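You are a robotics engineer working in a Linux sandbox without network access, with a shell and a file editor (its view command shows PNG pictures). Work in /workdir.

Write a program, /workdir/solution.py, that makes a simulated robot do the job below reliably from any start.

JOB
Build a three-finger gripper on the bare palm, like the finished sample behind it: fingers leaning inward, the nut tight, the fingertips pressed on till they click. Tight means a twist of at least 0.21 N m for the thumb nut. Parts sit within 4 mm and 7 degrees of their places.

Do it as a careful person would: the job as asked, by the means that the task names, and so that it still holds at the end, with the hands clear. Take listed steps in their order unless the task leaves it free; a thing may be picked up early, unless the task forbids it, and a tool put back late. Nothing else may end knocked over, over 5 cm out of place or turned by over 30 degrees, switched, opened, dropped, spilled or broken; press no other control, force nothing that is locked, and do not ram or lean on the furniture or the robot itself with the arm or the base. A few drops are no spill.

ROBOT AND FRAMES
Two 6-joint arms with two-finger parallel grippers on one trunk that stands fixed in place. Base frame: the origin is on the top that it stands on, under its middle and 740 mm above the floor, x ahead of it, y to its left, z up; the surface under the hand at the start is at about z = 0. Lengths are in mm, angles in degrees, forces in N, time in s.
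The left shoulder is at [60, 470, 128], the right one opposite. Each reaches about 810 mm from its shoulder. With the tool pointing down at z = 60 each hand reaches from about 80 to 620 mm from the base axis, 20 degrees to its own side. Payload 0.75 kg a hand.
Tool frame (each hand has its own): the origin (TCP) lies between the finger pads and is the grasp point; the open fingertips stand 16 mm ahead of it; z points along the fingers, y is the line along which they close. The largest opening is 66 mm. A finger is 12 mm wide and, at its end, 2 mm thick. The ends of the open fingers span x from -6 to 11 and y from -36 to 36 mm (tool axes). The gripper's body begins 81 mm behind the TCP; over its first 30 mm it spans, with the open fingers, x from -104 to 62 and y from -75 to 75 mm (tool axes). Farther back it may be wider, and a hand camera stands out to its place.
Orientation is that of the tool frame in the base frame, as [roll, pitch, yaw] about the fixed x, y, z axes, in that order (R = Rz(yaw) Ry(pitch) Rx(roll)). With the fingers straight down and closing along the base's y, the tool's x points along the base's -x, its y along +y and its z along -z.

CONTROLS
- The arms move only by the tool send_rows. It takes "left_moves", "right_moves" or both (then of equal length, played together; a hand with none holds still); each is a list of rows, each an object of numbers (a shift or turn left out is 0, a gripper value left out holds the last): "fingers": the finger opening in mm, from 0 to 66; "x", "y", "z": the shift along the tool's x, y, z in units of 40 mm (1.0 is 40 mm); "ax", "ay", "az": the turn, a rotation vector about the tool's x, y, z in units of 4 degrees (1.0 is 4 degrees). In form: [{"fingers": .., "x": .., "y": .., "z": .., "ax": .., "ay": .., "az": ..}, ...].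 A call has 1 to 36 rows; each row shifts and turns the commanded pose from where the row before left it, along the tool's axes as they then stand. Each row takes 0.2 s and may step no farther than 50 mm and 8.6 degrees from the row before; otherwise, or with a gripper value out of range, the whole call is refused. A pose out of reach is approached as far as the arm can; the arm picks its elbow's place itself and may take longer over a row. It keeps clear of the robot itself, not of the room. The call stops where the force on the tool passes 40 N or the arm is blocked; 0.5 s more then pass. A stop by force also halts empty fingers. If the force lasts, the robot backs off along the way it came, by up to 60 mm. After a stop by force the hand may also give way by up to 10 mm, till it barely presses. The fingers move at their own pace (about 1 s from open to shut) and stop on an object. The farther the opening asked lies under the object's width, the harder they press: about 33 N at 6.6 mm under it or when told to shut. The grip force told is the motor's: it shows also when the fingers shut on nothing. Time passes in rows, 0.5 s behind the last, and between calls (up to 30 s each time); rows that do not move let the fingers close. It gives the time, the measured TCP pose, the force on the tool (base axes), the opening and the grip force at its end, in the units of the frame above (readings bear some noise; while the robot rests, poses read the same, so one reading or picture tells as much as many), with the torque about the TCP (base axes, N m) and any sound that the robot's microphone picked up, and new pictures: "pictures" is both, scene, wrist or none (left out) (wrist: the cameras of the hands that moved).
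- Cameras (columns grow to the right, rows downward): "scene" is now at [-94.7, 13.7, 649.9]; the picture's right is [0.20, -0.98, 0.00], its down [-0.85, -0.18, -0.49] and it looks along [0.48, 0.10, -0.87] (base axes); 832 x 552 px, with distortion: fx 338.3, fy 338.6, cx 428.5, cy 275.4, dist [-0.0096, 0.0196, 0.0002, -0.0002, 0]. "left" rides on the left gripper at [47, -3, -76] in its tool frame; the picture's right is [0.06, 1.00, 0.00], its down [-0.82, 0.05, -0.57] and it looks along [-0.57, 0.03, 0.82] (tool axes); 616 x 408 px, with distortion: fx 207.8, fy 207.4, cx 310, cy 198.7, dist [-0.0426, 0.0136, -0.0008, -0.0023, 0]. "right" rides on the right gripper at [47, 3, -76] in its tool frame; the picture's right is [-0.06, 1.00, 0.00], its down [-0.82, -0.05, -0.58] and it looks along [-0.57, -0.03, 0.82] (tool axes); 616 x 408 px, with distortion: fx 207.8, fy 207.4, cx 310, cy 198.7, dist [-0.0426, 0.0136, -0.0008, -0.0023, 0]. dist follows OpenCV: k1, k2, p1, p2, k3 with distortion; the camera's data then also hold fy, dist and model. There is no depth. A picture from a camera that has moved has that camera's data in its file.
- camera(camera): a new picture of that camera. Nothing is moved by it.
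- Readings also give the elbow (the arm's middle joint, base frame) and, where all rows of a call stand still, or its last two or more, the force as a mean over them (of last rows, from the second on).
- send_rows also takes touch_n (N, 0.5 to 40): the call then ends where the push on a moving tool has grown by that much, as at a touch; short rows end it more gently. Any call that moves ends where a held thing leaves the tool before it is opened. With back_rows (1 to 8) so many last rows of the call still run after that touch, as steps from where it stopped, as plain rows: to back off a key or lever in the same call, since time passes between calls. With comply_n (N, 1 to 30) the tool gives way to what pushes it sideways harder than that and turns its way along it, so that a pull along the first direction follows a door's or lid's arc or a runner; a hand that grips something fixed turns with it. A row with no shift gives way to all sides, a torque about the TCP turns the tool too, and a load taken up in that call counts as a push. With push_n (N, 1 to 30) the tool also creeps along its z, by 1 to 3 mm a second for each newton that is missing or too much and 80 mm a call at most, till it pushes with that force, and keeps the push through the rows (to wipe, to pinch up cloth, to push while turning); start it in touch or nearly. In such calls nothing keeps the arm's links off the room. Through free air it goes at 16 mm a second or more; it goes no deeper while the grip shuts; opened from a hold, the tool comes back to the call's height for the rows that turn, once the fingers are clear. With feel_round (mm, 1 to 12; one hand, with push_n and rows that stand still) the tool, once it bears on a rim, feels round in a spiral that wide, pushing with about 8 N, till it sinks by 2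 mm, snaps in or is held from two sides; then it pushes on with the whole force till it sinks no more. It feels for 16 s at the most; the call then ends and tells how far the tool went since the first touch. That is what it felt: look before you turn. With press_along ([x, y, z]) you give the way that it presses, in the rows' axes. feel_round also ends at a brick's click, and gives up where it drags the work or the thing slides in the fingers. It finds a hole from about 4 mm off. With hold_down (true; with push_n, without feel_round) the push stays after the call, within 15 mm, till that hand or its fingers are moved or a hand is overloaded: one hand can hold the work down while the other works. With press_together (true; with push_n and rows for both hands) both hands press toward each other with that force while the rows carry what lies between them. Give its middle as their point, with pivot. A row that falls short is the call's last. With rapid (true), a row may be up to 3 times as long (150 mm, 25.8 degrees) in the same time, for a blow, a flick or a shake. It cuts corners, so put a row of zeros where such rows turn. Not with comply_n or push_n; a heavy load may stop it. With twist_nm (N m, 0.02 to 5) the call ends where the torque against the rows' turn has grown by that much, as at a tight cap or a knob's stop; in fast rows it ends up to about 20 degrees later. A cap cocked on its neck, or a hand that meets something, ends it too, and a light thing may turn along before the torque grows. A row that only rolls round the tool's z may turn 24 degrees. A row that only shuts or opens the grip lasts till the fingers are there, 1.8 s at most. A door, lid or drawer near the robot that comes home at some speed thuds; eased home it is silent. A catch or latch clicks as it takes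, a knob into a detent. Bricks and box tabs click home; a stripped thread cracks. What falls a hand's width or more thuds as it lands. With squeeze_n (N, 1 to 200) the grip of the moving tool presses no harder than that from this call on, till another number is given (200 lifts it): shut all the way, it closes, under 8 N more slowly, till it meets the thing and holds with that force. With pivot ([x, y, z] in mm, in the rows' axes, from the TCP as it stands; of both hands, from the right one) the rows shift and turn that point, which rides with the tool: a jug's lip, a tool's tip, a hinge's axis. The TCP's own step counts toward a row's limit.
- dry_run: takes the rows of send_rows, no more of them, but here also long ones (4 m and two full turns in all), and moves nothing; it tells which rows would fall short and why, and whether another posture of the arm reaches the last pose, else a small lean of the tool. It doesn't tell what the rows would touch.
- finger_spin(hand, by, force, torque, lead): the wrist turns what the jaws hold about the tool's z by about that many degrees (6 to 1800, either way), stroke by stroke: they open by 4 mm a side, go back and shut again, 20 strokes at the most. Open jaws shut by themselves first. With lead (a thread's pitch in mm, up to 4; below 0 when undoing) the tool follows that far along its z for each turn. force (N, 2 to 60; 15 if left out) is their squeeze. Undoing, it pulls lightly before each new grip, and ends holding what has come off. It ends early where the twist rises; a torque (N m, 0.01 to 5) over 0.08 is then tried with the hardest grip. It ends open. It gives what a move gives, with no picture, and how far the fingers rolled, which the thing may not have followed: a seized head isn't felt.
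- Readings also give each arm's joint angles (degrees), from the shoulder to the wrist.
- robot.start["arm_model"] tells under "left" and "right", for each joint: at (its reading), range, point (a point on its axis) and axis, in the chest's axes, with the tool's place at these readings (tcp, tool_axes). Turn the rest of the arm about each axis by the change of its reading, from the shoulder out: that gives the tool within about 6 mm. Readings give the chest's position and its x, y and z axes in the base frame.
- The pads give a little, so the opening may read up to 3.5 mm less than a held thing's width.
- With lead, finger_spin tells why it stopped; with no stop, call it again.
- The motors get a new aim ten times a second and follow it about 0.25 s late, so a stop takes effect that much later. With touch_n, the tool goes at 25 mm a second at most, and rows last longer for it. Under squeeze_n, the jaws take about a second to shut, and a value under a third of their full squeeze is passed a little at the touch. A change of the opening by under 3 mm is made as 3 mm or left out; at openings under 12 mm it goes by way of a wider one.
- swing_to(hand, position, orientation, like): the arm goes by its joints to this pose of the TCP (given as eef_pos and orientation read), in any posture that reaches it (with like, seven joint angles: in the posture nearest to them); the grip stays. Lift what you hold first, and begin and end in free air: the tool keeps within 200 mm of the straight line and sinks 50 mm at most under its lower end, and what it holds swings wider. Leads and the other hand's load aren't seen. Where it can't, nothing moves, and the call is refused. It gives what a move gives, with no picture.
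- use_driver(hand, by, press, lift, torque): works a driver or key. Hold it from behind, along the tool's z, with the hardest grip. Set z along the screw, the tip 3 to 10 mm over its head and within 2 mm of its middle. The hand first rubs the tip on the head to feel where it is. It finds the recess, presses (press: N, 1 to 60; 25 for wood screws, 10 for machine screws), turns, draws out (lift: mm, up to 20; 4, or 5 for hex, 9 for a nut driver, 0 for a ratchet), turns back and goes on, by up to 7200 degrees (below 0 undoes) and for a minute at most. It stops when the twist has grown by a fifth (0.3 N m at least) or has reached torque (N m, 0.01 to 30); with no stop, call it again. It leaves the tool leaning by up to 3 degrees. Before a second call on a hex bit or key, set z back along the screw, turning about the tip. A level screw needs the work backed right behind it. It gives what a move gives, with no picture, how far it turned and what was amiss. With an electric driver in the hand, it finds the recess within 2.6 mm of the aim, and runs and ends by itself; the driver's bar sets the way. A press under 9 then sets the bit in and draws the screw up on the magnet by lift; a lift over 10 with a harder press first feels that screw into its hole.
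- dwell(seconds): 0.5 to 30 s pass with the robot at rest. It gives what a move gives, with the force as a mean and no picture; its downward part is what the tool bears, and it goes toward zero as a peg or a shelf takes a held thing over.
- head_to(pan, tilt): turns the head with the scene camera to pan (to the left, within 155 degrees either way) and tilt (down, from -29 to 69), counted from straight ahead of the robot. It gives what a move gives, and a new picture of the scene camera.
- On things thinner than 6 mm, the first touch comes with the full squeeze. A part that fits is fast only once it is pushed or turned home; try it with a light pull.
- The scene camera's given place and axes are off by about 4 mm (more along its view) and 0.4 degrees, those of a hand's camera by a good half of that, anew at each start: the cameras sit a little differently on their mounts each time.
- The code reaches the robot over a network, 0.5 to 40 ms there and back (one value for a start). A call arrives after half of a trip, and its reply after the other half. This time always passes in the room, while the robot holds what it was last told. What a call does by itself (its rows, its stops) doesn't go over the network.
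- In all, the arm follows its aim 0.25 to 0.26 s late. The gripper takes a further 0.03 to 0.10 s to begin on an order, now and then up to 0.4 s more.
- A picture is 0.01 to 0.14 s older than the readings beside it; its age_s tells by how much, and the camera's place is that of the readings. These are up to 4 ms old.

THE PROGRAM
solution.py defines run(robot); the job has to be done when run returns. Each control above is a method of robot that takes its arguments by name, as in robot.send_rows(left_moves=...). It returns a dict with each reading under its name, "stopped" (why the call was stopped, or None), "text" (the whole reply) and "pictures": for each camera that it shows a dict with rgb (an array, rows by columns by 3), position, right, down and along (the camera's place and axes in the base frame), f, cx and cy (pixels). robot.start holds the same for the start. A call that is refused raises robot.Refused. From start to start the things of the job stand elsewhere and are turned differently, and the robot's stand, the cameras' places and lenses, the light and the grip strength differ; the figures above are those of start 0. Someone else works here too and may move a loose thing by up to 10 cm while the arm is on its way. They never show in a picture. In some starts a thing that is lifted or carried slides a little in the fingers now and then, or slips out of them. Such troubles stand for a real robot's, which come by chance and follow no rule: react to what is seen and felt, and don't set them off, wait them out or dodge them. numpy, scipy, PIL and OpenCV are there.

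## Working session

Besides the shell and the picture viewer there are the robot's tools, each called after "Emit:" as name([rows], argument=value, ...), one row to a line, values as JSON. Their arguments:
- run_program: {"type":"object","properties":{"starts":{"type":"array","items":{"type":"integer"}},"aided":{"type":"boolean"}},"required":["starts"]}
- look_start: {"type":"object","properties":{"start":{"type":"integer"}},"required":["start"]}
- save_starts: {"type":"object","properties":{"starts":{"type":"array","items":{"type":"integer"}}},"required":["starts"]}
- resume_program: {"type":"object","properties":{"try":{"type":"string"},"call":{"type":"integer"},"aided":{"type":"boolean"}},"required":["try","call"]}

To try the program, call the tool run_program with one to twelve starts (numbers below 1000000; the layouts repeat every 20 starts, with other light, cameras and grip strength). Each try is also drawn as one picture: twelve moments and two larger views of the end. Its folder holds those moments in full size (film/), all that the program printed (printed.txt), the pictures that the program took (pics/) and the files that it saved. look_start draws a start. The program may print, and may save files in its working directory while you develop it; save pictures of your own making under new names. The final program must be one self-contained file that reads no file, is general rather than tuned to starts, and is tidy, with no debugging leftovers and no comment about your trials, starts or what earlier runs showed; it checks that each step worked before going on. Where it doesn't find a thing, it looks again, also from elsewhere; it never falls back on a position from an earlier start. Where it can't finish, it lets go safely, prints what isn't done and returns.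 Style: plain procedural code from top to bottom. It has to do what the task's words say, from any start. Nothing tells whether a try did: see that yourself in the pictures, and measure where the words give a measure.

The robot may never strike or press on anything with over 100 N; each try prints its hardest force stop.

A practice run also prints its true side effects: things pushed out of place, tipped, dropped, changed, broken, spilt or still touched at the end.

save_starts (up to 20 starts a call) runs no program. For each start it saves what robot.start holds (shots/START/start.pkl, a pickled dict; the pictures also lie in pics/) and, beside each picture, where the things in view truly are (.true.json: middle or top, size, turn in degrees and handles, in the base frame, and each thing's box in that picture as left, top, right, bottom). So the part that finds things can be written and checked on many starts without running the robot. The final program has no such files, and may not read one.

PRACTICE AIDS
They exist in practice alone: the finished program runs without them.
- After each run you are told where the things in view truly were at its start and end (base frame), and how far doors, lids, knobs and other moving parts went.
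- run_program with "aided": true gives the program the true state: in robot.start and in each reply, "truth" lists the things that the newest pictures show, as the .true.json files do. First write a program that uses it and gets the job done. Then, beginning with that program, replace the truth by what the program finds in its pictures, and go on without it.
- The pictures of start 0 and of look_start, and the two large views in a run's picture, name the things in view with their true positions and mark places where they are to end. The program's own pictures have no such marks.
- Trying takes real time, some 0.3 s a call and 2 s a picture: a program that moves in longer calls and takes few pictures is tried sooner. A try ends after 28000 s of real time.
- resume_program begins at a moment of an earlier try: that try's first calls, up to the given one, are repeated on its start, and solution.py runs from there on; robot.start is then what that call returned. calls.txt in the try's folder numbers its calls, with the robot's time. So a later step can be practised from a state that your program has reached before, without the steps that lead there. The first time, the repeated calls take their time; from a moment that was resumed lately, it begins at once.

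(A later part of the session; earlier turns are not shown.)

```bash
cd /workdir; cat src/i_handle* src/j_mount*
```

```text
# ---------------------------------------------------------------- taking and putting down

PADS = np.array([3.3, 0.0, 8.0])
JAW_END = np.array([3.3, 0.0, 16.5])
# How far and toward which side the hand may lean when it pushes a part along.
LEANS = [(0, 0), *itertools.product((22, 44), range(0, 360, 45))]


def find_near(cell, view, thing, doubt, reach, yaws=(0,)):
    """Corrects the thing's pose from a picture of the hand's camera. Returns the share of its edges that agrees."""
    fit = track(cell, view, thing, doubt, reach, yaws)
    if fit.share < 0.45 or on_table(thing) and fit.cover < 0.5 * FILL[thing.kind]:
        cell.refuted[thing.kind].append(thing.pose)
        forget(cell, thing)
        raise Trouble(f"the {thing.kind} is not where it was seen")
    shift_all(cell, thing, fit.change)
    return fit.share


def first_look(cell, arm, thing):
    """Finds a part from near by. One that may have fallen is tried in all the ways and places that it can lie."""
    view, upright = wrist_view(arm), thing.pose[2, 2] > 0.95 and on_table(thing)
    if thing.on and thing.on.kind == "holder":
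        find_near(cell, view, thing.on, (12, 12, 3, 1, 1, 4), 22, range(-8, 9, 4))
        find_near(cell, view, thing, (2, 2, 1, 2, 2, 3), 3)
    elif thing.on:
        find_near(cell, view, thing, (4, 4, 3, 3, 3, 4), 10)
    else:
        yaws = (0,) if upright and not thing.shape.period else (-20, -10, 0, 10, 20)
        fit = track(cell, view, thing, (12, 12, 0.2, 0.7, 0.7, 8) if on_table(thing) else (8, 8, 5, 5, 5, 8), 25, yaws)
        if not upright or fit.share < 0.6:
            for other in search(view, thing.kind, without(cell.things, [thing]), 1, tops_for(cell, thing.kind)):
                if other.share > fit.share + 0.05 * upright and norm((other.pose - thing.pose)[:2, 3]) < 150:
                    fit = other
        thing.pose = fit.pose
        find_near(cell, view, thing, (2, 2, 0.2, 0.3, 0.3, 2), 1)
    thing.examined = True


def approach(cell, carry):
    """Brings the open hand before the part and looks at it. Says whether the planned grasp still serves."""
    arm, thing, grasp = cell.arms[carry.side], carry.thing, carry.grasp
    thing.pose = carry.start
    set_jaws(arm, grasp.width + 20)
    travel(cell, arm, thing.pose @ grasp.pose @ shift(z=-STAND_OFF))
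    first_look(cell, arm, thing)
    thing.pose = min(alike(thing.kind, thing.pose), key=lambda pose: norm(to_step(inv(carry.start) @ pose)[3:]))
    change = to_step(inv(carry.start) @ thing.pose)
    return (norm(change[:3]) < 30 and norm(change[3:]) < 30 and room_in_joints(arm, thing.pose @ grasp.pose) > 3
            and elbow_room(arm, grasp, thing.pose, 35, cloud_of(all_but(cell, [thing]))) > 0)


def pick(cell, carry):
    arm, thing, grasp = cell.arms[carry.side], carry.thing, carry.grasp
    move_straight(arm, thing.pose @ grasp.pose @ shift(z=-26))
    find_near(cell, wrist_view(arm), thing, (2, 2, 0.3, 0.7, 0.7, 2), 5)
    move_straight(arm, thing.pose @ grasp.pose @ shift(z=-11))
    nudge(arm, thing.pose @ grasp.pose @ shift(z=-5), PADS)
    nudge(arm, thing.pose @ grasp.pose, PADS)
    settle(arm, thing.pose @ grasp.pose, PADS, along=2.5, tries=2)
    if norm(miss_of(arm, thing.pose @ grasp.pose, PADS)[:3]) > 8:
        raise Trouble(f"the {arm.side} hand does not get to the {thing.kind}")
    tool = tool_pose(arm)
    set_jaws(arm, 0)
    if not grasp.width - 6 < arm.opening < grasp.width + 3:
        opening = arm.opening
        set_jaws(arm, grasp.width + 20)
        move_straight(arm, tool @ shift(z=-STAND_OFF))
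        raise Trouble(f"the jaws shut to {opening:.0f} mm on the {thing.kind}")
    arm.held, arm.grasp, arm.grip, arm.mishaps = thing, grasp, squared(inv(tool) @ thing.pose, grasp), 0
    thing.on = None
    move_straight(arm, shift(z=35) @ tool, 6)
    see_grip(arm, wrist_view(arm))


def squared(grip, grasp):
    """The pose of a part in the hand once the jaws have centred it and turned it square to them."""
    slip = to_step(grip @ grasp.pose)
    return from_step(slip * [1, 0, 1, 0, 1, 0]) @ inv(grasp.pose)


def see_grip(arm, view):
    """Corrects where the held part is in the hand, and hides it from further use of the picture."""
    thing, tool = arm.held, tool_pose(arm)
    pads = tool @ shift(*PADS)
    fit = best_fit(view, [[(thing.shape, tool @ arm.grip)]], [], (1, 0.5, 1, 0.7, 2, 0.7), 3, tool)
    if fit.share < 0.7:
        guesses = [[(thing.shape, pads @ turn("y", pitch) @ inv(pads) @ tool @ arm.grip)] for pitch in range(-24, 25, 6)]
        slipped = best_fit(view, guesses, [], (4, 0.5, 4, 0.7, 5, 0.7), 24, tool, keep=5)
        fit = slipped if slipped.share > fit.share + 0.07 else fit
    if fit.share < 0.35:
        raise Trouble(f"the {thing.kind} does not show in the hand")
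    arm.grip, thing.pose = inv(tool) @ fit.pose, fit.pose
    view.hand.append((thing.shape, thing.pose))


def let_go(arm):
    """Opens the jaws a little and draws them straight back."""
    thing = arm.held
    thing.pose = tool_pose(arm) @ arm.grip
    set_jaws(arm, arm.grasp.width + 14)
    arm.held = None
    move_straight(arm, tool_pose(arm) @ shift(z=-35), 8)
    return thing


def put_down(cell, arm, pose):
    travel(cell, arm, shift(z=25) @ pose @ inv(arm.grip))
    with contextlib.suppress(Trouble):
        see_grip(arm, wrist_view(arm))
    middle = place(arm.grip, arm.held.shape.middle)
    settle(arm, shift(z=6) @ pose @ inv(arm.grip), middle, across=3, along=2, tries=3)
    settle(arm, shift(z=-1) @ pose @ inv(arm.grip), middle, across=3, along=1.8, tries=2)
    thing = let_go(arm)
    thing.pose = shift(*(thing.pose - pose)[:2, 3]) @ pose


def lay_down(cell, arm):
    """Puts what the hand holds on a free spot of the table."""
    carry = detour(cell, arm.held, starts_of(cell, arm.held), [], cheapest([]))
    if carry.cost == np.inf:
        raise Trouble(f"there is no place for the {arm.held.kind}")
    put_down(cell, arm, carry.end)


def examine(cell, thing):
    """Looks at a part from the side from which the least of it is hidden."""
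    points, others = place(thing.pose, thing.shape.skin), all_but(cell, [thing])

    def in_sight(arm, goal):
        return 1 - np.mean(np.any([hidden(points, (goal @ arm.mount)[:3, 3], *body, -2) for body in others], axis=0))

    ways = [(arm, viewpoint(cell, arm, middle_of(thing), outward, sideways, 0))
            for arm in cell.arms.values() for outward, sideways in ((20, 0), (-5, 0), (45, 0), (20, 25), (20, -25))]
    ways = [(arm, goal) for arm, goal in ways if goal is not None]
    if not ways:
        forget(cell, thing)
        raise Trouble(f"the {thing.kind} is out of reach")
    arm, goal = max(ways, key=lambda way: in_sight(*way) - norm(way[1][:3, 3] - middle_of(thing)) / 600)
    clear_for(cell, arm)
    set_jaws(arm, 66)
    travel(cell, arm, goal)
    first_look(cell, arm, thing)


def shoves(cell, thing):
    """The ways to push a part along with shut jaws, each as the tool's poses, with its cost."""
    cloud = cloud_of(all_but(cell, [thing]))
    cloud = cloud[norm(cloud - middle_of(thing), axis=1) < 330]
    own, middle = place(thing.pose, thing.shape.skin), middle_of(thing)
    for way in range(0, 360, 30):
        ahead = turn("z", way)[:3, 0]
        rooms = [gap(moved(bodies_of([thing]), shift(*length * ahead + 4 * UP)), cloud) for length in (0, 15, 30, 45, 60)]
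        if min(rooms[1:]) < min(rooms[0], 3) - 2:
            continue
        start = middle - ahead * (((middle - own) @ ahead).max() + 14)
        start[2] = max(own[:, 2].min() + 8, middle[2] - 3)
        merit = rooms[-1] - norm((middle + 60 * ahead)[:2] - [260, 0]) / 8
        for arm, (lean, side), roll in itertools.product(cell.arms.values(), LEANS, range(0, 360, 90)):
            tool = shift(*start) @ turn("z", side) @ turn("y", lean) @ turn("z", way - side + roll) @ DOWN @ shift(*-JAW_END)
            poses = [tool @ shift(z=-45)] + [shift(*length * ahead) @ tool for length in (0, 25, 50, 70)]
            if min(room_in_joints(arm, pose) for pose in poses) > 12:
                yield Record(arm=arm, poses=poses, cost=lean / 5 - merit, cloud=cloud)


def shove(cell, thing):
    """Pushes a part that no grasp can take toward free room."""
    for way in sorted(shoves(cell, thing), key=lambda way: way.cost):
        arm, own = way.arm, place(thing.pose, thing.shape.skin)
        if (all(clearance(arm, joints(arm, pose), 0, way.cloud) > 3 for pose in way.poses)
                and all(clearance(arm, joints(arm, pose), 0, own) > 2 for pose in way.poses[:2])):
            clear_for(cell, arm)
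            set_jaws(arm, 0)
            travel(cell, arm, way.poses[0])
            forget(cell, thing)
            settle(arm, way.poses[1], JAW_END, across=3, tries=2)
            move_straight(arm, way.poses[-1], 8)
            move_straight(arm, way.poses[-1] @ shift(z=-45), 8)
            raise Trouble(f"the {thing.kind} had to be pushed clear")
    raise Trouble(f"no grasp brings the {thing.kind} to its place")


# ---------------------------------------------------------------- mounting

def see_host(cell, view, host):
    """Corrects the pose of what stands on the table under the host, and of the host on it."""
    root = host
    while root.on:
        root = root.on
    fit = track(cell, view, root, (3, 3, 2, 1, 1, 2), 5)
    for reach, yaws in ((8, range(-9, 10, 3)), (40, range(-32, 33, 4))):
        if fit.share < 0.65:
            fit = max(fit, track(cell, view, root, (reach, reach, 2, 1, 1, 3), reach, yaws), key=lambda fit: fit.share)
    if fit.share < 0.45:
        raise Trouble(f"the {root.kind} is not where it was seen")
    shift_all(cell, root, fit.change)
    fit = fit_edges(view, bodies_of([host]), all_but(cell, [host]), shift(*middle_of(host)), (0.7, 0.7, 0.5, 0.4, 0.4, 1))
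    if fit.share > 0.5:
        shift_all(cell, host, fit.change)


def over_seat(carry, height):
    """The tool's pose that holds the part in line with its seat, that high over it."""
    return shift(*carry.aside, height) @ seat_pose(carry.seat) @ carry.spin @ inv(carry.arm.grip)


def offset_from_seat(carry):
    return (tool_pose(carry.arm) @ carry.arm.grip - seat_pose(carry.seat))[:3, 3]


def see_both(cell, carry):
    view = wrist_view(carry.arm)
    see_grip(carry.arm, view)
    see_host(cell, view, carry.seat.host)


def lower(carry, height):
    nudge(carry.arm, over_seat(carry, height), carry.arm.grip[:3, 3])
    return offset_from_seat(carry)[2]


def line_up(cell, carry, aside):
    """Brings the held part down to just over its seat in steady steps, which the joints follow best."""
    arm, entry = carry.arm, carry.seat.entry
    carry.aside = aside
    if offset_from_seat(carry)[2] < entry + 20:
        move_straight(arm, shift(z=entry + 26 - offset_from_seat(carry)[2]) @ tool_pose(arm), 8)
    see_both(cell, carry)
    move_straight(arm, over_seat(carry, entry + 26))
    move_straight(arm, over_seat(carry, entry + 17))
    for _ in range(3):
        if offset_from_seat(carry)[2] > entry + 10:
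            lower(carry, max(entry + 7, offset_from_seat(carry)[2] - 6))
    see_both(cell, carry)
    lower(carry, entry + 3)
    if norm(offset_from_seat(carry)[:2] - aside) > 0.8:
        lower(carry, min(offset_from_seat(carry)[2], entry + 3) - 1)


def enter(cell, carry, depth):
    """Lowers the held part that far into or onto its seat.

    On the rim it is shifted under a light push; if that fails, it is lifted and lined up anew, at last a little aside.
    The height at which it met the rim tells how far the camera misjudges its distance.
    """
    arm, entry, misjudged = carry.arm, carry.seat.entry, np.zeros(2)
    for aside in ((0, 0), (0, 0), (0, 0), (1, 0), (-0.5, 0.9), (-0.5, -0.9), (-1, 0), (0.5, -0.9), (0.5, 0.9)):
        line_up(cell, carry, misjudged + aside)
        free, touches = min(arm.force[2], 3), 0
        for _ in range(8):
            push = arm.force[2] - free
            touches += push > 4
            if push > 14 or touches > 3:
                break
            if lower(carry, offset_from_seat(carry)[2] - np.clip(4.5 - 0.7 * push, -1, 4.5)) < entry - depth:
                return
        ray = tool_pose(arm)[:3, :3] @ (arm.grip[:3, 3] - arm.mount[:3, 3])
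        misjudged = 0.7 * np.clip(offset_from_seat(carry)[2] - entry, -3, 3) * ray[:2] / min(ray[2], -0.6 * norm(ray))
    raise Trouble(f"the {carry.seat.kind} does not go in")


def sink(carry):
    """Lowers a part that has entered till it bears on its seat."""
    for _ in range(10):
        height = lower(carry, max(offset_from_seat(carry)[2] - 6, -4))
        if height < 0 or carry.arm.force[2] > (6 if height < 2 else 14):
            break


def press_on(cell, carry):
    """Pushes the held tip onto its peg till it clicks. Only while it has missed the peg may it be lifted again."""
    arm = carry.arm
    for aside in ((0, 0), (0, 0), (1.5, 0), (-0.8, 1.3), (-0.8, -1.3)):
        line_up(cell, carry, np.array(aside))
        arm.clicked = False
        for _ in range(16):
            height = lower(carry, offset_from_seat(carry)[2] - 4)
            if arm.clicked or height < -6 or arm.force[2] > (18 if height > 7 else 30):
                break
        if arm.clicked or height < 7:
            carry.thing.fast = arm.clicked
            return
    raise Trouble("the tip does not go onto its peg")


def fit_seat(cell, view, thing, seat):
    """Looks for the part in its seat, else at any height over it; says whether it shows there and whether it sits in it."""
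    for heights in ([0], range(0, int(seat.entry) + 1, 3)):
        guesses = [[(thing.shape, seat_pose(seat) @ shift(z=height))] for height in heights]
        fit = best_fit(view, guesses, all_but(cell, [thing]), (0.5, 0.5, 1.5, 1, 1, 2), 3, keep=4)
        fit.off = to_step(inv(seat_pose(seat)) @ fit.pose)
        inside = silhouette(view, [(thing.shape, fit.pose)]) > silhouette(view, view.hand, 1)
        fit.cover = view.colours[thing.shape.colour][inside].sum() / (inside.sum() + 30)
        fit.shows = fit.share > 0.42 and fit.cover > 0.25 and norm(fit.off[:2]) < 4
        fit.sits = fit.shows and (thing.kind in ("nut", "tip") or fit.off[2] < 4.5 and norm(fit.off[3:5]) < 5)
        if fit.sits and fit.share > 0.68:
            break
    return fit


def take_as_seated(thing, seat, fit):
    thing.pose, thing.on = seat_pose(seat) @ from_step(fit.off * [0.5, 0.5, 0, 0, 0, 0.5]), seat.host


def check_seated(cell, arm, thing, seat):
    """Makes sure from a picture that the part sits in its seat; only then does it count as mounted."""
    view = wrist_view(arm)
    see_host(cell, view, seat.host)
    fit = fit_seat(cell, view, thing, seat)
    if not fit.sits:
        forget(cell, thing)
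        raise Trouble(f"the {thing.kind} does not sit in its seat")
    take_as_seated(thing, seat, fit)


def mount(cell, carry):
    arm, seat = cell.arms[carry.side], carry.seat
    carry.arm, carry.spin, carry.aside = arm, inv(seat_pose(seat)) @ carry.end, np.zeros(2)
    travel(cell, arm, over_seat(carry, seat.entry + 26))
    if seat.kind == "tip":
        press_on(cell, carry)
    elif seat.kind == "nut":
        enter(cell, carry, 4)
    else:
        enter(cell, carry, 5)
        sink(carry)
    check_seated(cell, arm, let_go(arm), seat)


def press_home(cell, tip):
    """Pushes with shut jaws on a tip that sits on its peg but has not clicked."""
    here = starts_of(cell, tip)
    carry = best_carry(tip, here, here)
    if carry.cost == np.inf:
        raise Trouble("no hand reaches the tip")
    arm = cell.arms[carry.side]

    def over_tip(height):
        goal = carry.start @ carry.grasp.pose
        return shift(*place(tip.pose, (0, 0, 27 + height)) - place(goal, JAW_END)) @ goal

    clear_for(cell, arm)
    set_jaws(arm, 30)
    travel(cell, arm, over_tip(40))
    see_host(cell, wrist_view(arm), tip.on)
    set_jaws(arm, 0)
    move_straight(arm, over_tip(26))
    move_straight(arm, over_tip(16))
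    arm.clicked = False
    for _ in range(16):
        height = (tool_pose(arm) - over_tip(0))[2, 3]
        tip.fast = arm.clicked or arm.force[2] > 28
        if tip.fast or height < -8:
            break
        nudge(arm, over_tip(height - 4), JAW_END)
    move_straight(arm, over_tip(40), 8)
    if not tip.fast:
        forget(cell, tip)
        raise Trouble("the tip is not on its peg")


# ---------------------------------------------------------------- the nut

PITCH = 1.25
SWEEP = 140
TIGHT = 0.21
# The wrist's own friction adds about this much to a reading of its twist.
WRIST_DRAG = 0.04
# The TCP's height over the nut's foot at which only the jaws' flat ends hold it. Deeper in, it works its way out.
NUT_REACH = 21.5
# Told to shoulder and elbow, this bears down on the nut with some newtons, which keeps the palm from turning along.
BEAR_DOWN = np.array([0, 1.5, 0.65, 0, 0, 0])


def over_stud(cell, arm, height):
    """The tool's pose, pointing down, with its last joint at zero, that high over the nut's seat."""
    spot = place(cell.palm.pose, (0, 0, PALM_TOP + 22 + height))
    return shift(*spot) @ turn("z", heading(spot - arm.shoulder)) @ DOWN


def see_nut(cell, arm, nut):
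    """How high over its seat the nut is on the stud."""
    view, seat = wrist_view(arm), shift(z=PALM_TOP + 22)
    see_host(cell, view, cell.palm)
    guesses = [[(nut.shape, cell.palm.pose @ seat @ shift(z=height))] for height in range(0, 16, 3)]
    fit = best_fit(view, guesses, all_but(cell, [nut]), (0.3, 0.3, 2, 0.5, 0.5, 1), 2)
    if fit.share < 0.4 or fit.cover < 0.5:
        forget(cell, nut)
        raise Trouble("the nut is not on the stud")
    height = (fit.pose - cell.palm.pose @ seat)[2, 3]
    nut.pose = cell.palm.pose @ seat @ shift(z=height)
    return height


def centre_on_nut(cell, arm, height):
    """Sets the open jaws round the nut, with the wrist's last axis on the stud's and no joint about to slip."""
    for over in (25, 14):
        move_straight(arm, over_stud(cell, arm, height + NUT_REACH + over))
    for over in (7, 1):
        nudge(arm, over_stud(cell, arm, height + NUT_REACH + over), np.zeros(3))
    settle(arm, over_stud(cell, arm, height + NUT_REACH), across=1.0, along=2.5, tries=2)
    shift_command(arm, -arm.slack)


def centred(cell, arm, height):
    miss = miss_of(arm, over_stud(cell, arm, height + NUT_REACH), np.zeros(3))
    return norm(miss[:2]) < 3 and abs(miss[2]) < 4.5


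def is_tight(twists):
    """Judged by the three highest twists felt, with some to spare unless many tries have got no more."""
    snug = sorted(twist for twist in twists if twist > 0.1)
    return len(snug) > 2 and np.mean(snug[-3:]) > TIGHT + (0.05 if len(snug) < 20 else 0.01)


def stroke(cell, arm, height, twists):
    """Turns the nut on by one sweep of the wrist, in short steps near the plate, and notes the twists felt."""
    roll(arm, -SWEEP - arm.q[5])
    set_jaws(arm, 0)
    if not 24 < arm.opening < 32:
        raise Trouble(f"the jaws shut to {arm.opening:.0f} mm on the nut")
    shift_command(arm, BEAR_DOWN)
    for _ in range(30):
        if is_tight(twists) or arm.q[5] > SWEEP - 10 or not centred(cell, arm, height):
            break
        snug = twists[-1] > 0.07 or max(twists) > 0.15
        roll(arm, 4 if snug else min(20 if height < 3 else 70, SWEEP - arm.q[5]))
        twists.append(arm.twist - WRIST_DRAG)
    shift_command(arm, -BEAR_DOWN)
    set_jaws(arm, 42)


def tighten(cell, nut):
    """Runs the nut down its thread and tightens it."""
    arm = min(cell.arms.values(), key=lambda arm: norm(arm.shoulder - nut.pose[:3, 3]))
    clear_for(cell, arm)
    set_jaws(arm, 42)
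    travel(cell, arm, over_stud(cell, arm, 56))
    height, twists = see_nut(cell, arm, nut), [0.0]
    for _ in range(14):
        centre_on_nut(cell, arm, height)
        for _ in range(3):
            if not is_tight(twists) and centred(cell, arm, height):
                stroke(cell, arm, height, twists)
                height = max(0, height - PITCH * SWEEP / 180)
        roll(arm, -arm.q[5])
        move_straight(arm, over_stud(cell, arm, 56), 8)
        height = see_nut(cell, arm, nut)
        twists = twists if height < 3 else [0.0]
        nut.fast = is_tight(twists)
        if nut.fast:
            return
    raise Trouble("the nut does not get tight")
```

```bash
cd /workdir; cat src/k_job*; cat dev/x_trace.py dev/x_drop.py dev/pic.py dev/lib.py dev/show.sh dev/sum.py
```

```text
# ---------------------------------------------------------------- the job

MOST_STEPS = 45
MOST_TROUBLES = 12


def make_cell(robot):
    cell = Record(robot=robot, arms={side: make_arm(robot, side) for side in ("left", "right")}, scene_error=np.eye(4))
    cell.things = [make_thing("mast", np.eye(4))] + [make_thing("base", shift(*arm.shoulder[:2])) for arm in cell.arms.values()]
    cell.palm, cell.calibrated, cell.refuted = None, False, {kind: [] for kind in WANTED}
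    return cell


def carry_one(cell, kind):
    """Mounts one part of that kind, or brings one nearer to being mounted. Fingers that lie need the most room and go first."""
    things = held_parts(cell) or [thing for thing in loose(cell, kind) if kind == "finger" and not thing.on] or loose(cell, kind)
    if not things:
        raise Trouble(f"no loose {kind} is in sight")
    carry = plan(cell, things, open_seats(cell, things[0].kind))
    if carry.cost == np.inf:
        if held_parts(cell):
            raise Trouble(f"there is no place for the {things[0].kind}")
        (shove if things[0].examined else examine)(cell, things[0])
        return
    arm = cell.arms[carry.side]
    clear_for(cell, arm)
    if not arm.held:
        if not approach(cell, carry):
            return
        pick(cell, carry)
    if carry.seat:
        mount(cell, carry)
    else:
        put_down(cell, arm, carry.end)


def next_step(cell):
    """Does the first thing that is not yet done. Returns False when there is none."""
    for kind in ORDER:
        for thing in mounted(cell, kind):
            if kind in ("nut", "tip") and not thing.fast and not held_parts(cell):
                (tighten if kind == "nut" else press_home)(cell, thing)
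                return True
        if open_seats(cell, kind):
            carry_one(cell, kind)
            return True
    return False


def inspect(cell):
    """Looks the gripper over with a hand's camera: what sits in its seats, what is gone, what lies loose on the palm."""
    arm = min(cell.arms.values(), key=lambda arm: norm(arm.shoulder - cell.palm.pose[:3, 3]) + 1000 * bool(arm.held))
    clear_for(cell, arm)
    set_jaws(arm, 66)
    views, lost = [], missing(cell, "finger") or missing(cell, "tip")
    unseen = [(SHAPES["sample"], cell.palm.pose @ shift(z=-40))] if lost and mounted(cell, "nut") else []
    for outward, sideways, roll in ((10, 0, 0), (-10, 0, -90), (0, 0, 110)):
        goal = viewpoint(cell, arm, place(cell.palm.pose, PALM_TOP * UP), outward, sideways, roll, unseen)
        if goal is not None:
            travel(cell, arm, goal, unseen)
            views.append(wrist_view(arm))
            see_host(cell, views[-1], cell.palm)
            views[-1].palm = cell.palm.pose
    for view in views:
        change = cell.palm.pose @ inv(view.palm)
        view.pose, view.back, view.hand = change @ view.pose, view.back @ inv(change), moved(view.hand, change)
    for kind in ORDER if views else ():
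        for thing in mounted(cell, kind):
            seat = Record(host=thing.on, offset=inv(thing.on.pose) @ thing.pose, entry=12)
            bare = len(with_load(cell, thing)) == 1 and not (kind in ("knuckle", "plate") and mounted(cell, "nut"))
            if bare and not (kind == "nut" and thing.fast) and not any(fit_seat(cell, view, thing, seat).sits for view in views):
                forget(cell, thing)
        for seat in open_seats(cell, kind) if missing(cell, kind) else ():
            thing = make_thing(kind, None)
            fit = max((fit_seat(cell, view, thing, seat) for view in views), key=lambda fit: fit.shows + fit.share)
            if fit.shows and fit.share > 0.55 and missing(cell, kind):
                cell.things.append(thing)
                thing.pose = fit.pose
                if fit.sits:
                    take_as_seated(thing, seat, fit)
        for view in views:
            fits = search(view, kind, cell.things, missing(cell, kind), tops_for(cell, kind)) if missing(cell, kind) else []
            cell.things += [make_thing(kind, fit.pose) for fit in fits if fit.share > 0.5]
    park(cell, arm)


def back_off(cell):
    """Gets both hands away from the work; what is still held stays held."""
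    for arm in cell.arms.values():
        play(arm, [{}])
        if arm.held and abs(arm.opening - arm.grasp.width) > 6:
            forget(cell, arm.held)
            arm.held = None
        if not arm.held and 4 < arm.opening < 38:
            set_jaws(arm, arm.opening + 10)
        if tool_pose(arm)[2, 3] < 230:
            move_joints(arm, [raised(arm, arm.q + arm.bias, 45)], 8)


def take_stock(cell):
    """Finds out where everything is, at the start and after a trouble."""
    back_off(cell)
    survey(cell)
    if not cell.calibrated:
        calibrate(cell)
    for arm in cell.arms.values():
        arm.mishaps += 1
        if arm.held and arm.mishaps > 1:
            lay_down(cell, arm)
            park(cell, arm)
    if any(missing(cell, kind) for kind in ORDER):
        inspect(cell)
        look_around(cell)


def build(cell):
    """Works through the job, taking stock anew after each trouble."""
    troubles, upset = 0, True
    for _ in range(MOST_STEPS):
        try:
            if upset:
                take_stock(cell)
                upset = False
            if not next_step(cell):
                inspect(cell)
                if not next_step(cell):
                    return
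        except (Trouble, cell.robot.Refused) as trouble:
            print("Trouble:", trouble)
            troubles, upset = troubles + 1, True
            if troubles > MOST_TROUBLES:
                return


def stand_clear(cell):
    """Puts on the table what is still held and takes both hands away."""
    for _ in range(3):
        try:
            back_off(cell)
            for arm in sorted(cell.arms.values(), key=lambda arm: bool(arm.held)):
                if arm.held:
                    lay_down(cell, arm)
                park(cell, arm)
            return
        except (Trouble, cell.robot.Refused) as trouble:
            print("Trouble:", trouble)


def report(cell):
    undone = []
    for kind in ORDER:
        done = [thing for thing in mounted(cell, kind) if thing.fast or kind not in ("nut", "tip")] if cell.palm else []
        if len(done) < WANTED[kind]:
            undone.append(f"{kind} ({len(done)} of {WANTED[kind]} done)")
    print("Not done: " + ", ".join(undone) if undone else "The gripper is built.")


def run(robot):
    cell = make_cell(robot)
    build(cell)
    stand_clear(cell)
    report(cell)


# ================= development tracer (not part of the final program)
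import pickle, time, os, sys
np.set_printoptions(suppress=True, precision=2, linewidth=220)
_T = Record(out=None, n=0, depth=0, cell=None, pics=0, last=None, truth=[], keys=0, t0=time.time())
def log(*a):
    if _T.out is None: _T.out = open("out.txt", "w")
    print("%3d" % _T.n + " " * _T.depth, *[round(float(x), 2) if isinstance(x, (float, np.floating)) else x for x in a], file=_T.out, flush=True)
class Spy:
    def __init__(self, robot): self._r = robot; self.start = robot.start; self.Refused = robot.Refused
    def __getattr__(self, name):
        f = getattr(self._r, name)
        def call(**k):
            _T.n += 1
            if _T.n > 1000 or time.time() - _T.t0 > 2100: log("WATCHDOG"); raise SystemExit("watchdog")
            r = f(**k); _T.last = r
            if r.get("pictures") and r.get("truth"): _T.truth = r["truth"]["things"] if isinstance(r["truth"], dict) else r["truth"]
            if "heard" in r["text"] and not _T.keys: _T.keys = 1; log("keys", [(a, b) for a, b in r.items() if "heard" in a or "sound" in a])
            notes = [l for l in r["text"].split("\n") if l and not any(l.startswith(p) for p in ("left_", "right_", "clock", "chest", "head pan", "truth")) and "picture" not in l.lower()[:12]]
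            notes = [l for l in notes if any(w in l.lower() for w in ("click", "thud", "crack", "sound", "heard", "stop", "slip", "left the", "felt", "roll", "twist", "short"))]
            notes = [l for l in notes if "stops so far" not in l]
            if notes: log("   >>", name, {a: b for a, b in k.items() if "moves" not in a}, " | ".join(notes)[:500])
            return r
        return call
_KIND = {'gripper palm': 'palm', 'clamp plate': 'plate', 'knuckle': 'knuckle', 'gripper finger': 'finger', 'thumb nut': 'nut', 'rubber fingertip': 'tip', 'finger holder': 'holder'}
_MID = {'palm': (0, 0, 48), 'plate': (0, 0, 11), 'knuckle': (-8, 0, 19), 'finger': (-3.5, 0, 49), 'nut': (0, 0, 7.5), 'tip': (0, 0, 13.5), 'holder': (0, 0, 12)}
def true_of(thing):
    m = place(thing.pose, _MID[thing.kind])
    c = [t for t in _T.truth if _KIND.get(t["name"]) == thing.kind]
    return min(c, key=lambda t: norm(np.array(t["centre"]) - m)) if c else None
def err_of(thing):
    t = true_of(thing)
    return place(thing.pose, _MID[thing.kind]) - t["centre"] if t else np.full(3, np.nan)
def _snap(view, groups, others, name):
    U = [project(view, visible_edges(view, b, others)[:, :3]) for b in groups]
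    A = np.vstack(U + [project(view, place(b[0][1], b[0][0].corners)) for b in groups])
    x0, y0 = np.clip(A.min(0) - 20, 0, view.size - 40).astype(int); x1, y1 = np.clip(A.max(0) + 20, 40, view.size).astype(int)
    x1, y1 = max(x1, x0 + 40), max(y1, y0 + 40)
    s = 480 / max(x1 - x0, y1 - y0)
    im = cv2.resize((255 * (view.rgb[y0:y1, x0:x1, ::-1] / 255.) ** 0.75).astype(np.uint8), None, fx=s, fy=s, interpolation=cv2.INTER_CUBIC)
    for u, col in zip(U, itertools.cycle([(0, 0, 255), (0, 255, 255)])):
        for p in u: cv2.circle(im, tuple(np.round(((p - [x0, y0] + 0.5) * s - 0.5) * 8).astype(int)), 7, col, -1, cv2.LINE_AA, 3)
    cv2.putText(im, "%d %s" % (_T.n, name), (4, 16), 0, 0.5, (255, 255, 255), 1)
    _T.pics += 1
    cv2.imwrite("f%03d_%03d_%s.jpg" % (_T.n, _T.pics, name), im)
def _wrap(name, after=None, before=None, quiet=False):
    f = globals()[name]
    def g(*a, **k):
        pre = before(*a, **k) if before else None
        if not quiet: _T.depth += 1
        try:
            r = f(*a, **k)
        except Trouble as e:
            if not getattr(e, "seen", 0): log("TROUBLE in", name, ":", e); e.seen = 1
            raise
        finally:
            if not quiet: _T.depth -= 1
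        if after: after(r, pre, *a, **k)
        return r
    globals()[name] = g
def _state(cell):
    arms = {s: {k: v for k, v in vars(a).items() if k not in ("robot", "held", "grasp")} for s, a in cell.arms.items()}
    idx = lambda t: next((i for i, o in enumerate(cell.things) if o is t), None)
    for s, a in cell.arms.items():
        arms[s]["held"] = idx(a.held); arms[s]["grasp"] = a.grasp
    return dict(n=_T.n, arms=arms, things=[(t.kind, t.pose, idx(t.on)) for t in cell.things], fast=[t.fast for t in cell.things], scene_error=cell.scene_error,
                extra={k: v for k, v in vars(cell).items() if k not in ("robot", "arms", "things", "palm", "scene_error")})
def checkpoint(cell): pickle.dump(_state(cell), open("state%03d.pkl" % _T.n, "wb"))
def restore(robot, st):
    cell = Record(robot=robot, scene_error=st["scene_error"], **st["extra"]); _T.n = st["n"]
    cell.things = [make_thing(k, p) for k, p, _ in st["things"]]
    for t, (_, _, on) in zip(cell.things, st["things"]): t.on = None if on is None else cell.things[on]
    cell.arms = {s: Record(robot=robot, **a) for s, a in st["arms"].items()}
    for a in cell.arms.values(): a.held = None if a.held is None else cell.things[a.held]
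    for t, f in zip(cell.things, st["fast"]): t.fast = f
    cell.palm = of_kind(cell, "palm")[0]; _T.cell = cell
    return cell
def _tr(r, pre, cell, view, thing, doubt, reach, yaws=(0,)):
    if view.size[0] > 700 and r.share > 0.5: return
    log("track", thing.kind, "share %.2f amt %.0f cover %.2f" % (r.share, r.amount, r.cover), np.r_[(r.pose - thing.pose)[:3, 3], to_step(r.change)[3:]])
    g = with_load(cell, thing); _snap(view, [moved(bodies_of(g), r.change)], all_but(cell, g), thing.kind)
_wrap("track", _tr, quiet=True)
def _sg(r, pre, arm, view):
    v = Record(**{**vars(view), "hand": view.hand[:2]}); b = [(arm.held.shape, arm.held.pose)]
    f = fit_edges(v, b, [], arm.held.pose, [1e-3] * 6, reaches=(1.5,))
    log("grip", "share %.2f amt %.0f" % (f.share, f.amount), "change", to_step(arm.grip @ inv(pre))[[0, 2, 4]], "vs plan", to_step(arm.grip @ arm.grasp.pose), "open", arm.opening); _snap(v, [b], [], "grip")
_wrap("see_grip", _sg, lambda arm, view: arm.grip, quiet=True)
def _sb(r, pre, cell, carry):
    if _T.truth:
        R = tool_pose(carry.arm)[:3, :3].T
        log("relerr", carry.seat.kind, R @ (err_of(carry.arm.held) - err_of(carry.seat.host)), "host", R @ err_of(carry.seat.host))
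_wrap("see_both", _sb, quiet=True)
_wrap("see_nut", lambda r, pre, cell, arm, nut: log("nut height", r, "palm", cell.palm.pose[:2, 3], heading(cell.palm.pose[:2, 0]), true_of(nut) and true_of(nut)["centre"]), quiet=True)
_wrap("roll", lambda r, pre, arm, d: log("roll", round(d), "twist", "%.3f" % arm.twist, "q6", arm.q[5], "open", arm.opening, "F", arm.force, "off", (tool_pose(arm) - over_stud(_T.cell, arm, 0))[:3, 3]), quiet=True)
_wrap("calibrate_mount", lambda r, pre, arm, view: log("mount", *r), quiet=True)
_wrap("make_cell", lambda r, pre, robot: setattr(_T, "cell", r), quiet=True)
_wrap("stroke", lambda r, pre, cell, arm, h, tw: log("STROKE", h, "TIGHT" if is_tight(tw) else ""))
def _nd(r, pre, arm, goal, point): sys._getframe(2).f_code.co_name == "lower" or log("nudge", pre, "->", miss_of(arm, goal, point), "F", arm.force)
_wrap("nudge", _nd, lambda arm, goal, point: miss_of(arm, goal, point)[:3], quiet=True)
_wrap("solve_biases", lambda r, pre, cell, *a: log("misfit", r, np.r_[cell.arms["left"].bias, cell.arms["right"].bias]), quiet=True)
def _pl(r, pre, cell, things, seats):
    if r.cost == np.inf: return log("TROUBLE in plan : nothing")
    log("plan", r.thing.kind, r.side, "pitch", r.grasp.pitch, "w", r.grasp.width, "cost", r.cost, "from", r.start[:3, 3], "to", r.end[:3, 3], "seat" if r.seat else "RELAY", "%.1fs" % (time.process_time() - pre), "real %.0fs" % (time.time() - _T.t0))
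_wrap("plan", _pl, lambda cell, *a: (checkpoint(cell), time.process_time())[1])
def _sv(r, pre, cell): log("survey", "; ".join("%s%s %.0f %.0f %.0f/%.0f" % (t.kind, "*" if t.on else "", *t.pose[:2, 3], heading(t.pose[:2, 0]), angle_between(t.pose[:3, 2], UP)) for t in cell.things[3:]))
_wrap("survey", _sv)
def _fs(r, pre, cell, view, thing, seat):
    log("seatfit", thing.kind, "share %.2f cover %.2f" % (r.share, r.cover), r.off, r.sits); _snap(view, [[(thing.shape, r.pose)]], all_but(cell, [thing]), "seat")
_wrap("fit_seat", _fs, quiet=True)
def _cs(r, pre, cell, arm, thing, seat): log("SEATED", thing.kind, true_of(thing) and (true_of(thing)["centre"], true_of(thing)["tilt"]))
_wrap("check_seated", _cs)
_wrap("lower", lambda r, pre, carry, h: log("lower", round(h, 1), "at", offset_from_seat(carry), "rot", miss_of(carry.arm, over_seat(carry, 0), np.zeros(3))[3:], "F", carry.arm.force), quiet=True)
for _n in ("pick", "mount", "put_down", "calibrate", "line_up", "let_go", "tighten", "press_home", "back_off", "inspect", "look_around", "examine", "shove"):
    if _n in globals(): _wrap(_n, before=(lambda n: lambda *a, **k: log(n))(_n))
_wrap("travel", quiet=True)
_wrap("approach", lambda r, pre, *a: r or log("TROUBLE in approach : replan"))
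_SENDS = []
def _sd(r, pre, arm, aims, **o):
    _SENDS.append(dict(n=_T.n, side=arm.side, q0=pre[0], a0=pre[1], aims=[joints(arm, a) for a in aims], q1=arm.q, F=arm.force, held=arm.held and arm.held.kind, o=o))
_wrap("send", _sd, lambda arm, aims, **o: (arm.q, joints(arm, arm.aim)), quiet=True)
_run = run
def run(robot):
    try: _run(Spy(robot))
    finally: pickle.dump(_SENDS, open("sends.pkl", "wb")); log("END real %.0fs" % (time.time() - _T.t0), "clock", _T.last and _T.last.get("clock"))


# ================= development only: lets parts fall on purpose to try the recovery
_D = Record(rng=None, count=0, kinds=[])
_move_joints = move_joints
def move_joints(arm, goals, pace=30.0):
    caller = sys._getframe(1).f_code.co_name
    if _D.rng is None:
        _D.rng = np.random.default_rng(int(abs(arm.robot.start["pictures"]["scene"]["position"][0]) * 1000) + int(arm.robot.start["pictures"]["scene"]["rgb"].sum()) % 1000)
    if caller == "travel" and arm.held and _D.count < 4 and arm.held.kind not in _D.kinds and _D.rng.random() < DROP_P[arm.held.kind]:
        _D.count += 1; _D.kinds.append(arm.held.kind)
        way = [arm.q + arm.bias] + list(goals)
        length = np.r_[0, np.cumsum([norm(place(links(arm, b)[2], (0, 0, 0)) - place(links(arm, a)[2], (0, 0, 0))) for a, b in zip(way, way[1:])])]
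        at = _D.rng.random() * length[-1]; i = np.searchsorted(length, at) - 1
        _move_joints(arm, way[1:i + 1] + [way[i] + (way[i + 1] - way[i]) * (at - length[i]) / (length[i + 1] - length[i])], pace)
        log("TROUBLE in TEST : drop", arm.held.kind, tool_pose(arm)[:3, 3].round())
        set_jaws(arm, arm.grasp.width + 10); set_jaws(arm, 0)
        e = Trouble("test drop of the " + arm.held.kind); e.seen = 1
        raise e
    return _move_joints(arm, goals, pace)
DROP_P = dict(knuckle=0.25, plate=0.3, nut=0.5, finger=0.4, tip=0.5)
def tighten(cell, nut): nut.fast = True
#!/usr/bin/env python3
"""pic.py run:call[:cam] ... -> /tmp/m.png  (nearest picture at or before a call; or run:fNNN for overlays)"""
import sys,glob,json,cv2,numpy as np,re
ims=[]
for a in sys.argv[1:]:
    p=a.split(':'); d='/workdir/runs/'+p[0]
    if p[1][0]=='f':
        for f in sorted(glob.glob(d+'/'+p[1]+'*'+(p[2] if len(p)>2 else '')+'*.jpg')): ims.append(cv2.imread(f))
        continue
    calls=[l for l in open(d+'/calls.txt')]
    n=int(p[1]); cnt=sum(1 for l in calls[:n] if 'pictures' in l or 'head_to' in l or 'camera' in l)
    fs=sorted(glob.glob(d+'/pics/*.png'),key=lambda f:int(f.split('/')[-1].split('_')[0])); fs=[f for f in fs if not f.split('/')[-1].startswith('000')]
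    im=cv2.imread(fs[cnt-1]); print(a,fs[cnt-1].split('/')[-1])
    if 'scene' in fs[cnt-1]: im=im[40:400,170:700]
    im=(255*(im/255.)**0.7).astype(np.uint8); cv2.putText(im,a[-12:],(4,16),0,0.5,(255,255,255),1); ims.append(im)
H=300; ims=[cv2.resize(i,(int(i.shape[1]*H/i.shape[0]),H),interpolation=cv2.INTER_AREA) for i in ims]
rows=[[]]
for i in ims:
    if sum(j.shape[1] for j in rows[-1])+i.shape[1]>1400: rows.append([])
    rows[-1].append(i)
cv2.imwrite('/tmp/m.png',np.vstack([np.pad(np.hstack(r),((0,0),(0,1400-sum(j.shape[1] for j in r)),(0,0))) for r in rows]))
import json,glob,pickle,sys,time
from core import *
import mont
np.set_printoptions(suppress=True,precision=2,linewidth=200)
def picture(f):
    c=json.load(open(f[:-4]+'.json')); c['rgb']=cv2.imread(f)[...,::-1].copy(); return c
def view_of(f,hand=()):
    c=picture(f); return make_view(c,camera_pose(c),hand)
KIND={'gripper palm':'palm','clamp plate':'plate','knuckle':'knuckle','gripper finger':'finger','thumb nut':'nut','rubber fingertip':'tip','finger holder':'holder'}
def true_pose(t):
    k=KIND[t['name']];P=shift(*t['centre'])@turn('z',t['yaw'])
    m={'palm':(0,0,48),'plate':(0,0,11),'knuckle':(-8,0,19),'finger':(-3.5,0,49),'nut':(0,0,7.5),'tip':(0,0,13.5),'holder':(0,0,12)}[k]
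    P=P@shift(*-np.array(m,float))
    if k=='palm':P=P@turn('z',90)
    return k,P
def draw(view,groups,others=(),scale=4,pad=12,gamma=0.75,box=None):
    U=[project(view,visible_edges(view,b,others)[:,:3]) for b in groups]
    A=np.vstack(U+[project(view,place(b[0][1],b[0][0].corners)) for b in groups])
    x0,y0=np.clip(A.min(0)-pad,0,view.size-20).astype(int);x1,y1=np.clip(A.max(0)+pad,20,view.size).astype(int)
    if box is not None:x0,y0,x1,y1=box
    if scale>50: scale=scale/max(x1-x0,y1-y0)
    im=(255*(view.rgb[y0:y1,x0:x1,::-1]/255.)**gamma).astype(np.uint8)
    im=cv2.resize(im,None,fx=scale,fy=scale,interpolation=cv2.INTER_CUBIC)
    for u,col in zip(U,itertools.cycle([(0,0,255),(0,255,255),(255,0,255),(255,255,0)])):
        for p in u: cv2.circle(im,tuple(np.round(((p-[x0,y0]+0.5)*scale-0.5)*8).astype(int)),6 if scale<2.5 else 8,col,-1,cv2.LINE_AA,3)
    return im
def load_state(f):
    st=pickle.load(open(f,'rb'))
    cell = Record(robot=None, scene_error=st["scene_error"], **st["extra"])
    cell.things = [make_thing(k, p) for k, p, _ in st["things"]]
    for t, (_, _, on) in zip(cell.things, st["things"]): t.on = None if on is None else cell.things[on]
    cell.arms = {s: Record(robot=None, **a) for s, a in st["arms"].items()}
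    for a in cell.arms.values(): a.held = None if a.held is None else cell.things[a.held]
    cell.palm = of_kind(cell, "palm")[0]
    return cell
#!/bin/bash
# show.sh run from to
awk -v a=$2 -v b=$3 '$1>=a && $1<=b' /workdir/runs/$1/out.txt | grep -v "stops so far.*N$" | grep -Ev "${4:-nudge|track palm}" | sed -E 's/survey stand[^;]*; sample[^;]*;/survey/; s/ +/ /g; s/\[ /[/g' | cut -c1-${5:-200}
#!/usr/bin/env python3
"""compact summary of out.txt files: sum.py runs/015* [-v kind]"""
import sys,re
VERB='-v' in sys.argv; args=[a for a in sys.argv[1:] if a!='-v']
for d in args:
    print('==',d); line=''
    def flush():
        global line
        if line: print(line)
        line=''
    for l in open(d+'/out.txt'):
        w=l.split()
        if len(w)<2: continue
        k=w[1]
        if k=='plan':
            if VERB or len(line)>150: flush()
            line+='; %s %s %s p%s %s'%(w[0],w[2],w[3][0],w[5],'RELAY ' if 'RELAY' in l else '')
        elif k=='line_up': line+=' |'
        elif k=='lower':
            a=[float(x) for x in re.findall(r'-?\d+\.?\d*',l.split('at')[1])]
            if VERB or a[8]>12: line+=' %.0f'%a[2]+('/%.1f'%(a[0]**2+a[1]**2)**.5 if (a[0]**2+a[1]**2)>0.8**2 else '')+('(%.0fN)'%a[8] if a[8]>6 else '')
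        elif k in('inspect','look_around','press_home','examine','shove'): line+=' [%s %s]'%(w[0],k)
        elif k=='SEATED': line+=' OK'
        elif k=='>>' and 'snap' in l: line+=' snap'
        elif k=='>>' and 'stopped' not in l and 'stops so far' not in l: line+=' <%s>'%l.split('}')[-1].strip()[:70]
        elif k=='TROUBLE': line+=' !!%s '%w[0]+' '.join(w[3:])[:60]
        elif k=='nut': line+=' h%s'%w[3]
        elif k=='roll' and float(w[4])>0.13: line+=' ~%.2f'%float(w[4])
        elif k=='STROKE': line+=' T' if 'TIGHT' in l else ' s'
        elif k in('END','WATCHDOG'): flush(); print(l.strip())
    flush()
```

```bash
cd /workdir; ls runs | tail -20; ls runs/022_121 | head -20; ls runs/022_121/pics | head; head -5 runs/022_121/calls.txt; python3 dev/sum.py runs/022_121 | cut -c1-900
```

```text
020_start107
020_start120
020_start122
020_start125
020_start126
020_start134
021_start121
021_start123
021_start124
021_start127
021_start128
021_start129
022_start121
022_start124
022_start127
022_start128
022_start130
022_start131
022_start132
022_start133
== runs/022_121ls: cannot access 'runs/022_121': No such file or directory
ls: cannot access 'runs/022_121/pics': No such file or directory
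head: cannot open 'runs/022_121/calls.txt' for reading: No such file or directory
Traceback (most recent call last):
  File "/workdir/dev/sum.py", line 11, in <module>
    for l in open(d+'/out.txt'):
             ~~~~^^^^^^^^^^^^^^
FileNotFoundError: [Errno 2] No such file or directory: 'runs/022_121/out.txt'
```

```bash
cd /workdir; d=runs/022_start121; ls $d | grep -v "^f[0-9]" | head -30 | tr '\n' ' '; ls $d/pics | head -8; head -5 $d/calls.txt | cut -c1-200; python3 dev/sum.py $d | cut -c1-700
```

```text
calls.txt film film.png out.txt pics printed.txt sends.pkl solution.py state030.pkl state050.pkl state077.pkl state107.pkl state110.pkl state121.pkl state124.pkl state136.pkl state139.pkl state149.pkl state161.pkl state172.pkl state183.pkl state194.pkl state203.pkl state214.pkl state225.pkl state236.pkl 000_left.json
000_left.png
000_right.json
000_right.png
000_scene.json
000_scene.png
007_scene.json
007_scene.png
1 0.8 s send_rows
2 2.5 s send_rows
3 3.2 s send_rows
4 4.6 s send_rows
5 6.0 s send_rows
== runs/022_start121
; 30 knuckle l p15  !!43 TEST : drop knuckle [418. 43. 107.]; 50 knuckle l p0  | OK; 77 knuckle l p-15  | OK !!107 plan : nothing [107 examine] !!110 plan : nothing [110 shove] !!116 shove : the knuckle had to be pushed clear !!121 plan : nothing [121 examine] !!124 plan : nothing [124 shove] !!131 shove : the knuckle had to be pushed clear !!136 plan : nothing [136 examine] !!139 plan : nothing [139 shove] !!144 shove : the knuckle had to be pushed clear
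; 149 knuckle l p-60 RELAY  !!156 send : the left arm stopped in row 3 (left hand): the force ; 161 knuckle l p-45 RELAY  !!167 send : the left arm stopped in row 3 (left hand): the force 
; 172 knuckle l p-45 RELAY  !!178 send : the left arm stopped in row 2 (left hand): the force ; 183 knuckle l p-45 RELAY  !!189 send : the left arm stopped in row 2 (left hand): the force 
; 194 knuckle l p-45 RELAY  !!198 send : the left arm stopped in row 2 (left hand): the force ; 203 knuckle l p-45 RELAY  !!209 send : the left arm stopped in row 4 (left hand): the force 
; 214 knuckle l p-45 RELAY  !!220 send : the left arm stopped in row 4 (left hand): the force ; 225 knuckle l p-45 RELAY  !!231 send : the left arm stopped in row 2 (left hand): the force 
; 236 knuckle l p-45 RELAY  !!242 send : the left arm stopped in row 2 (left hand): the force 
246 END real 462s clock 525.5
```

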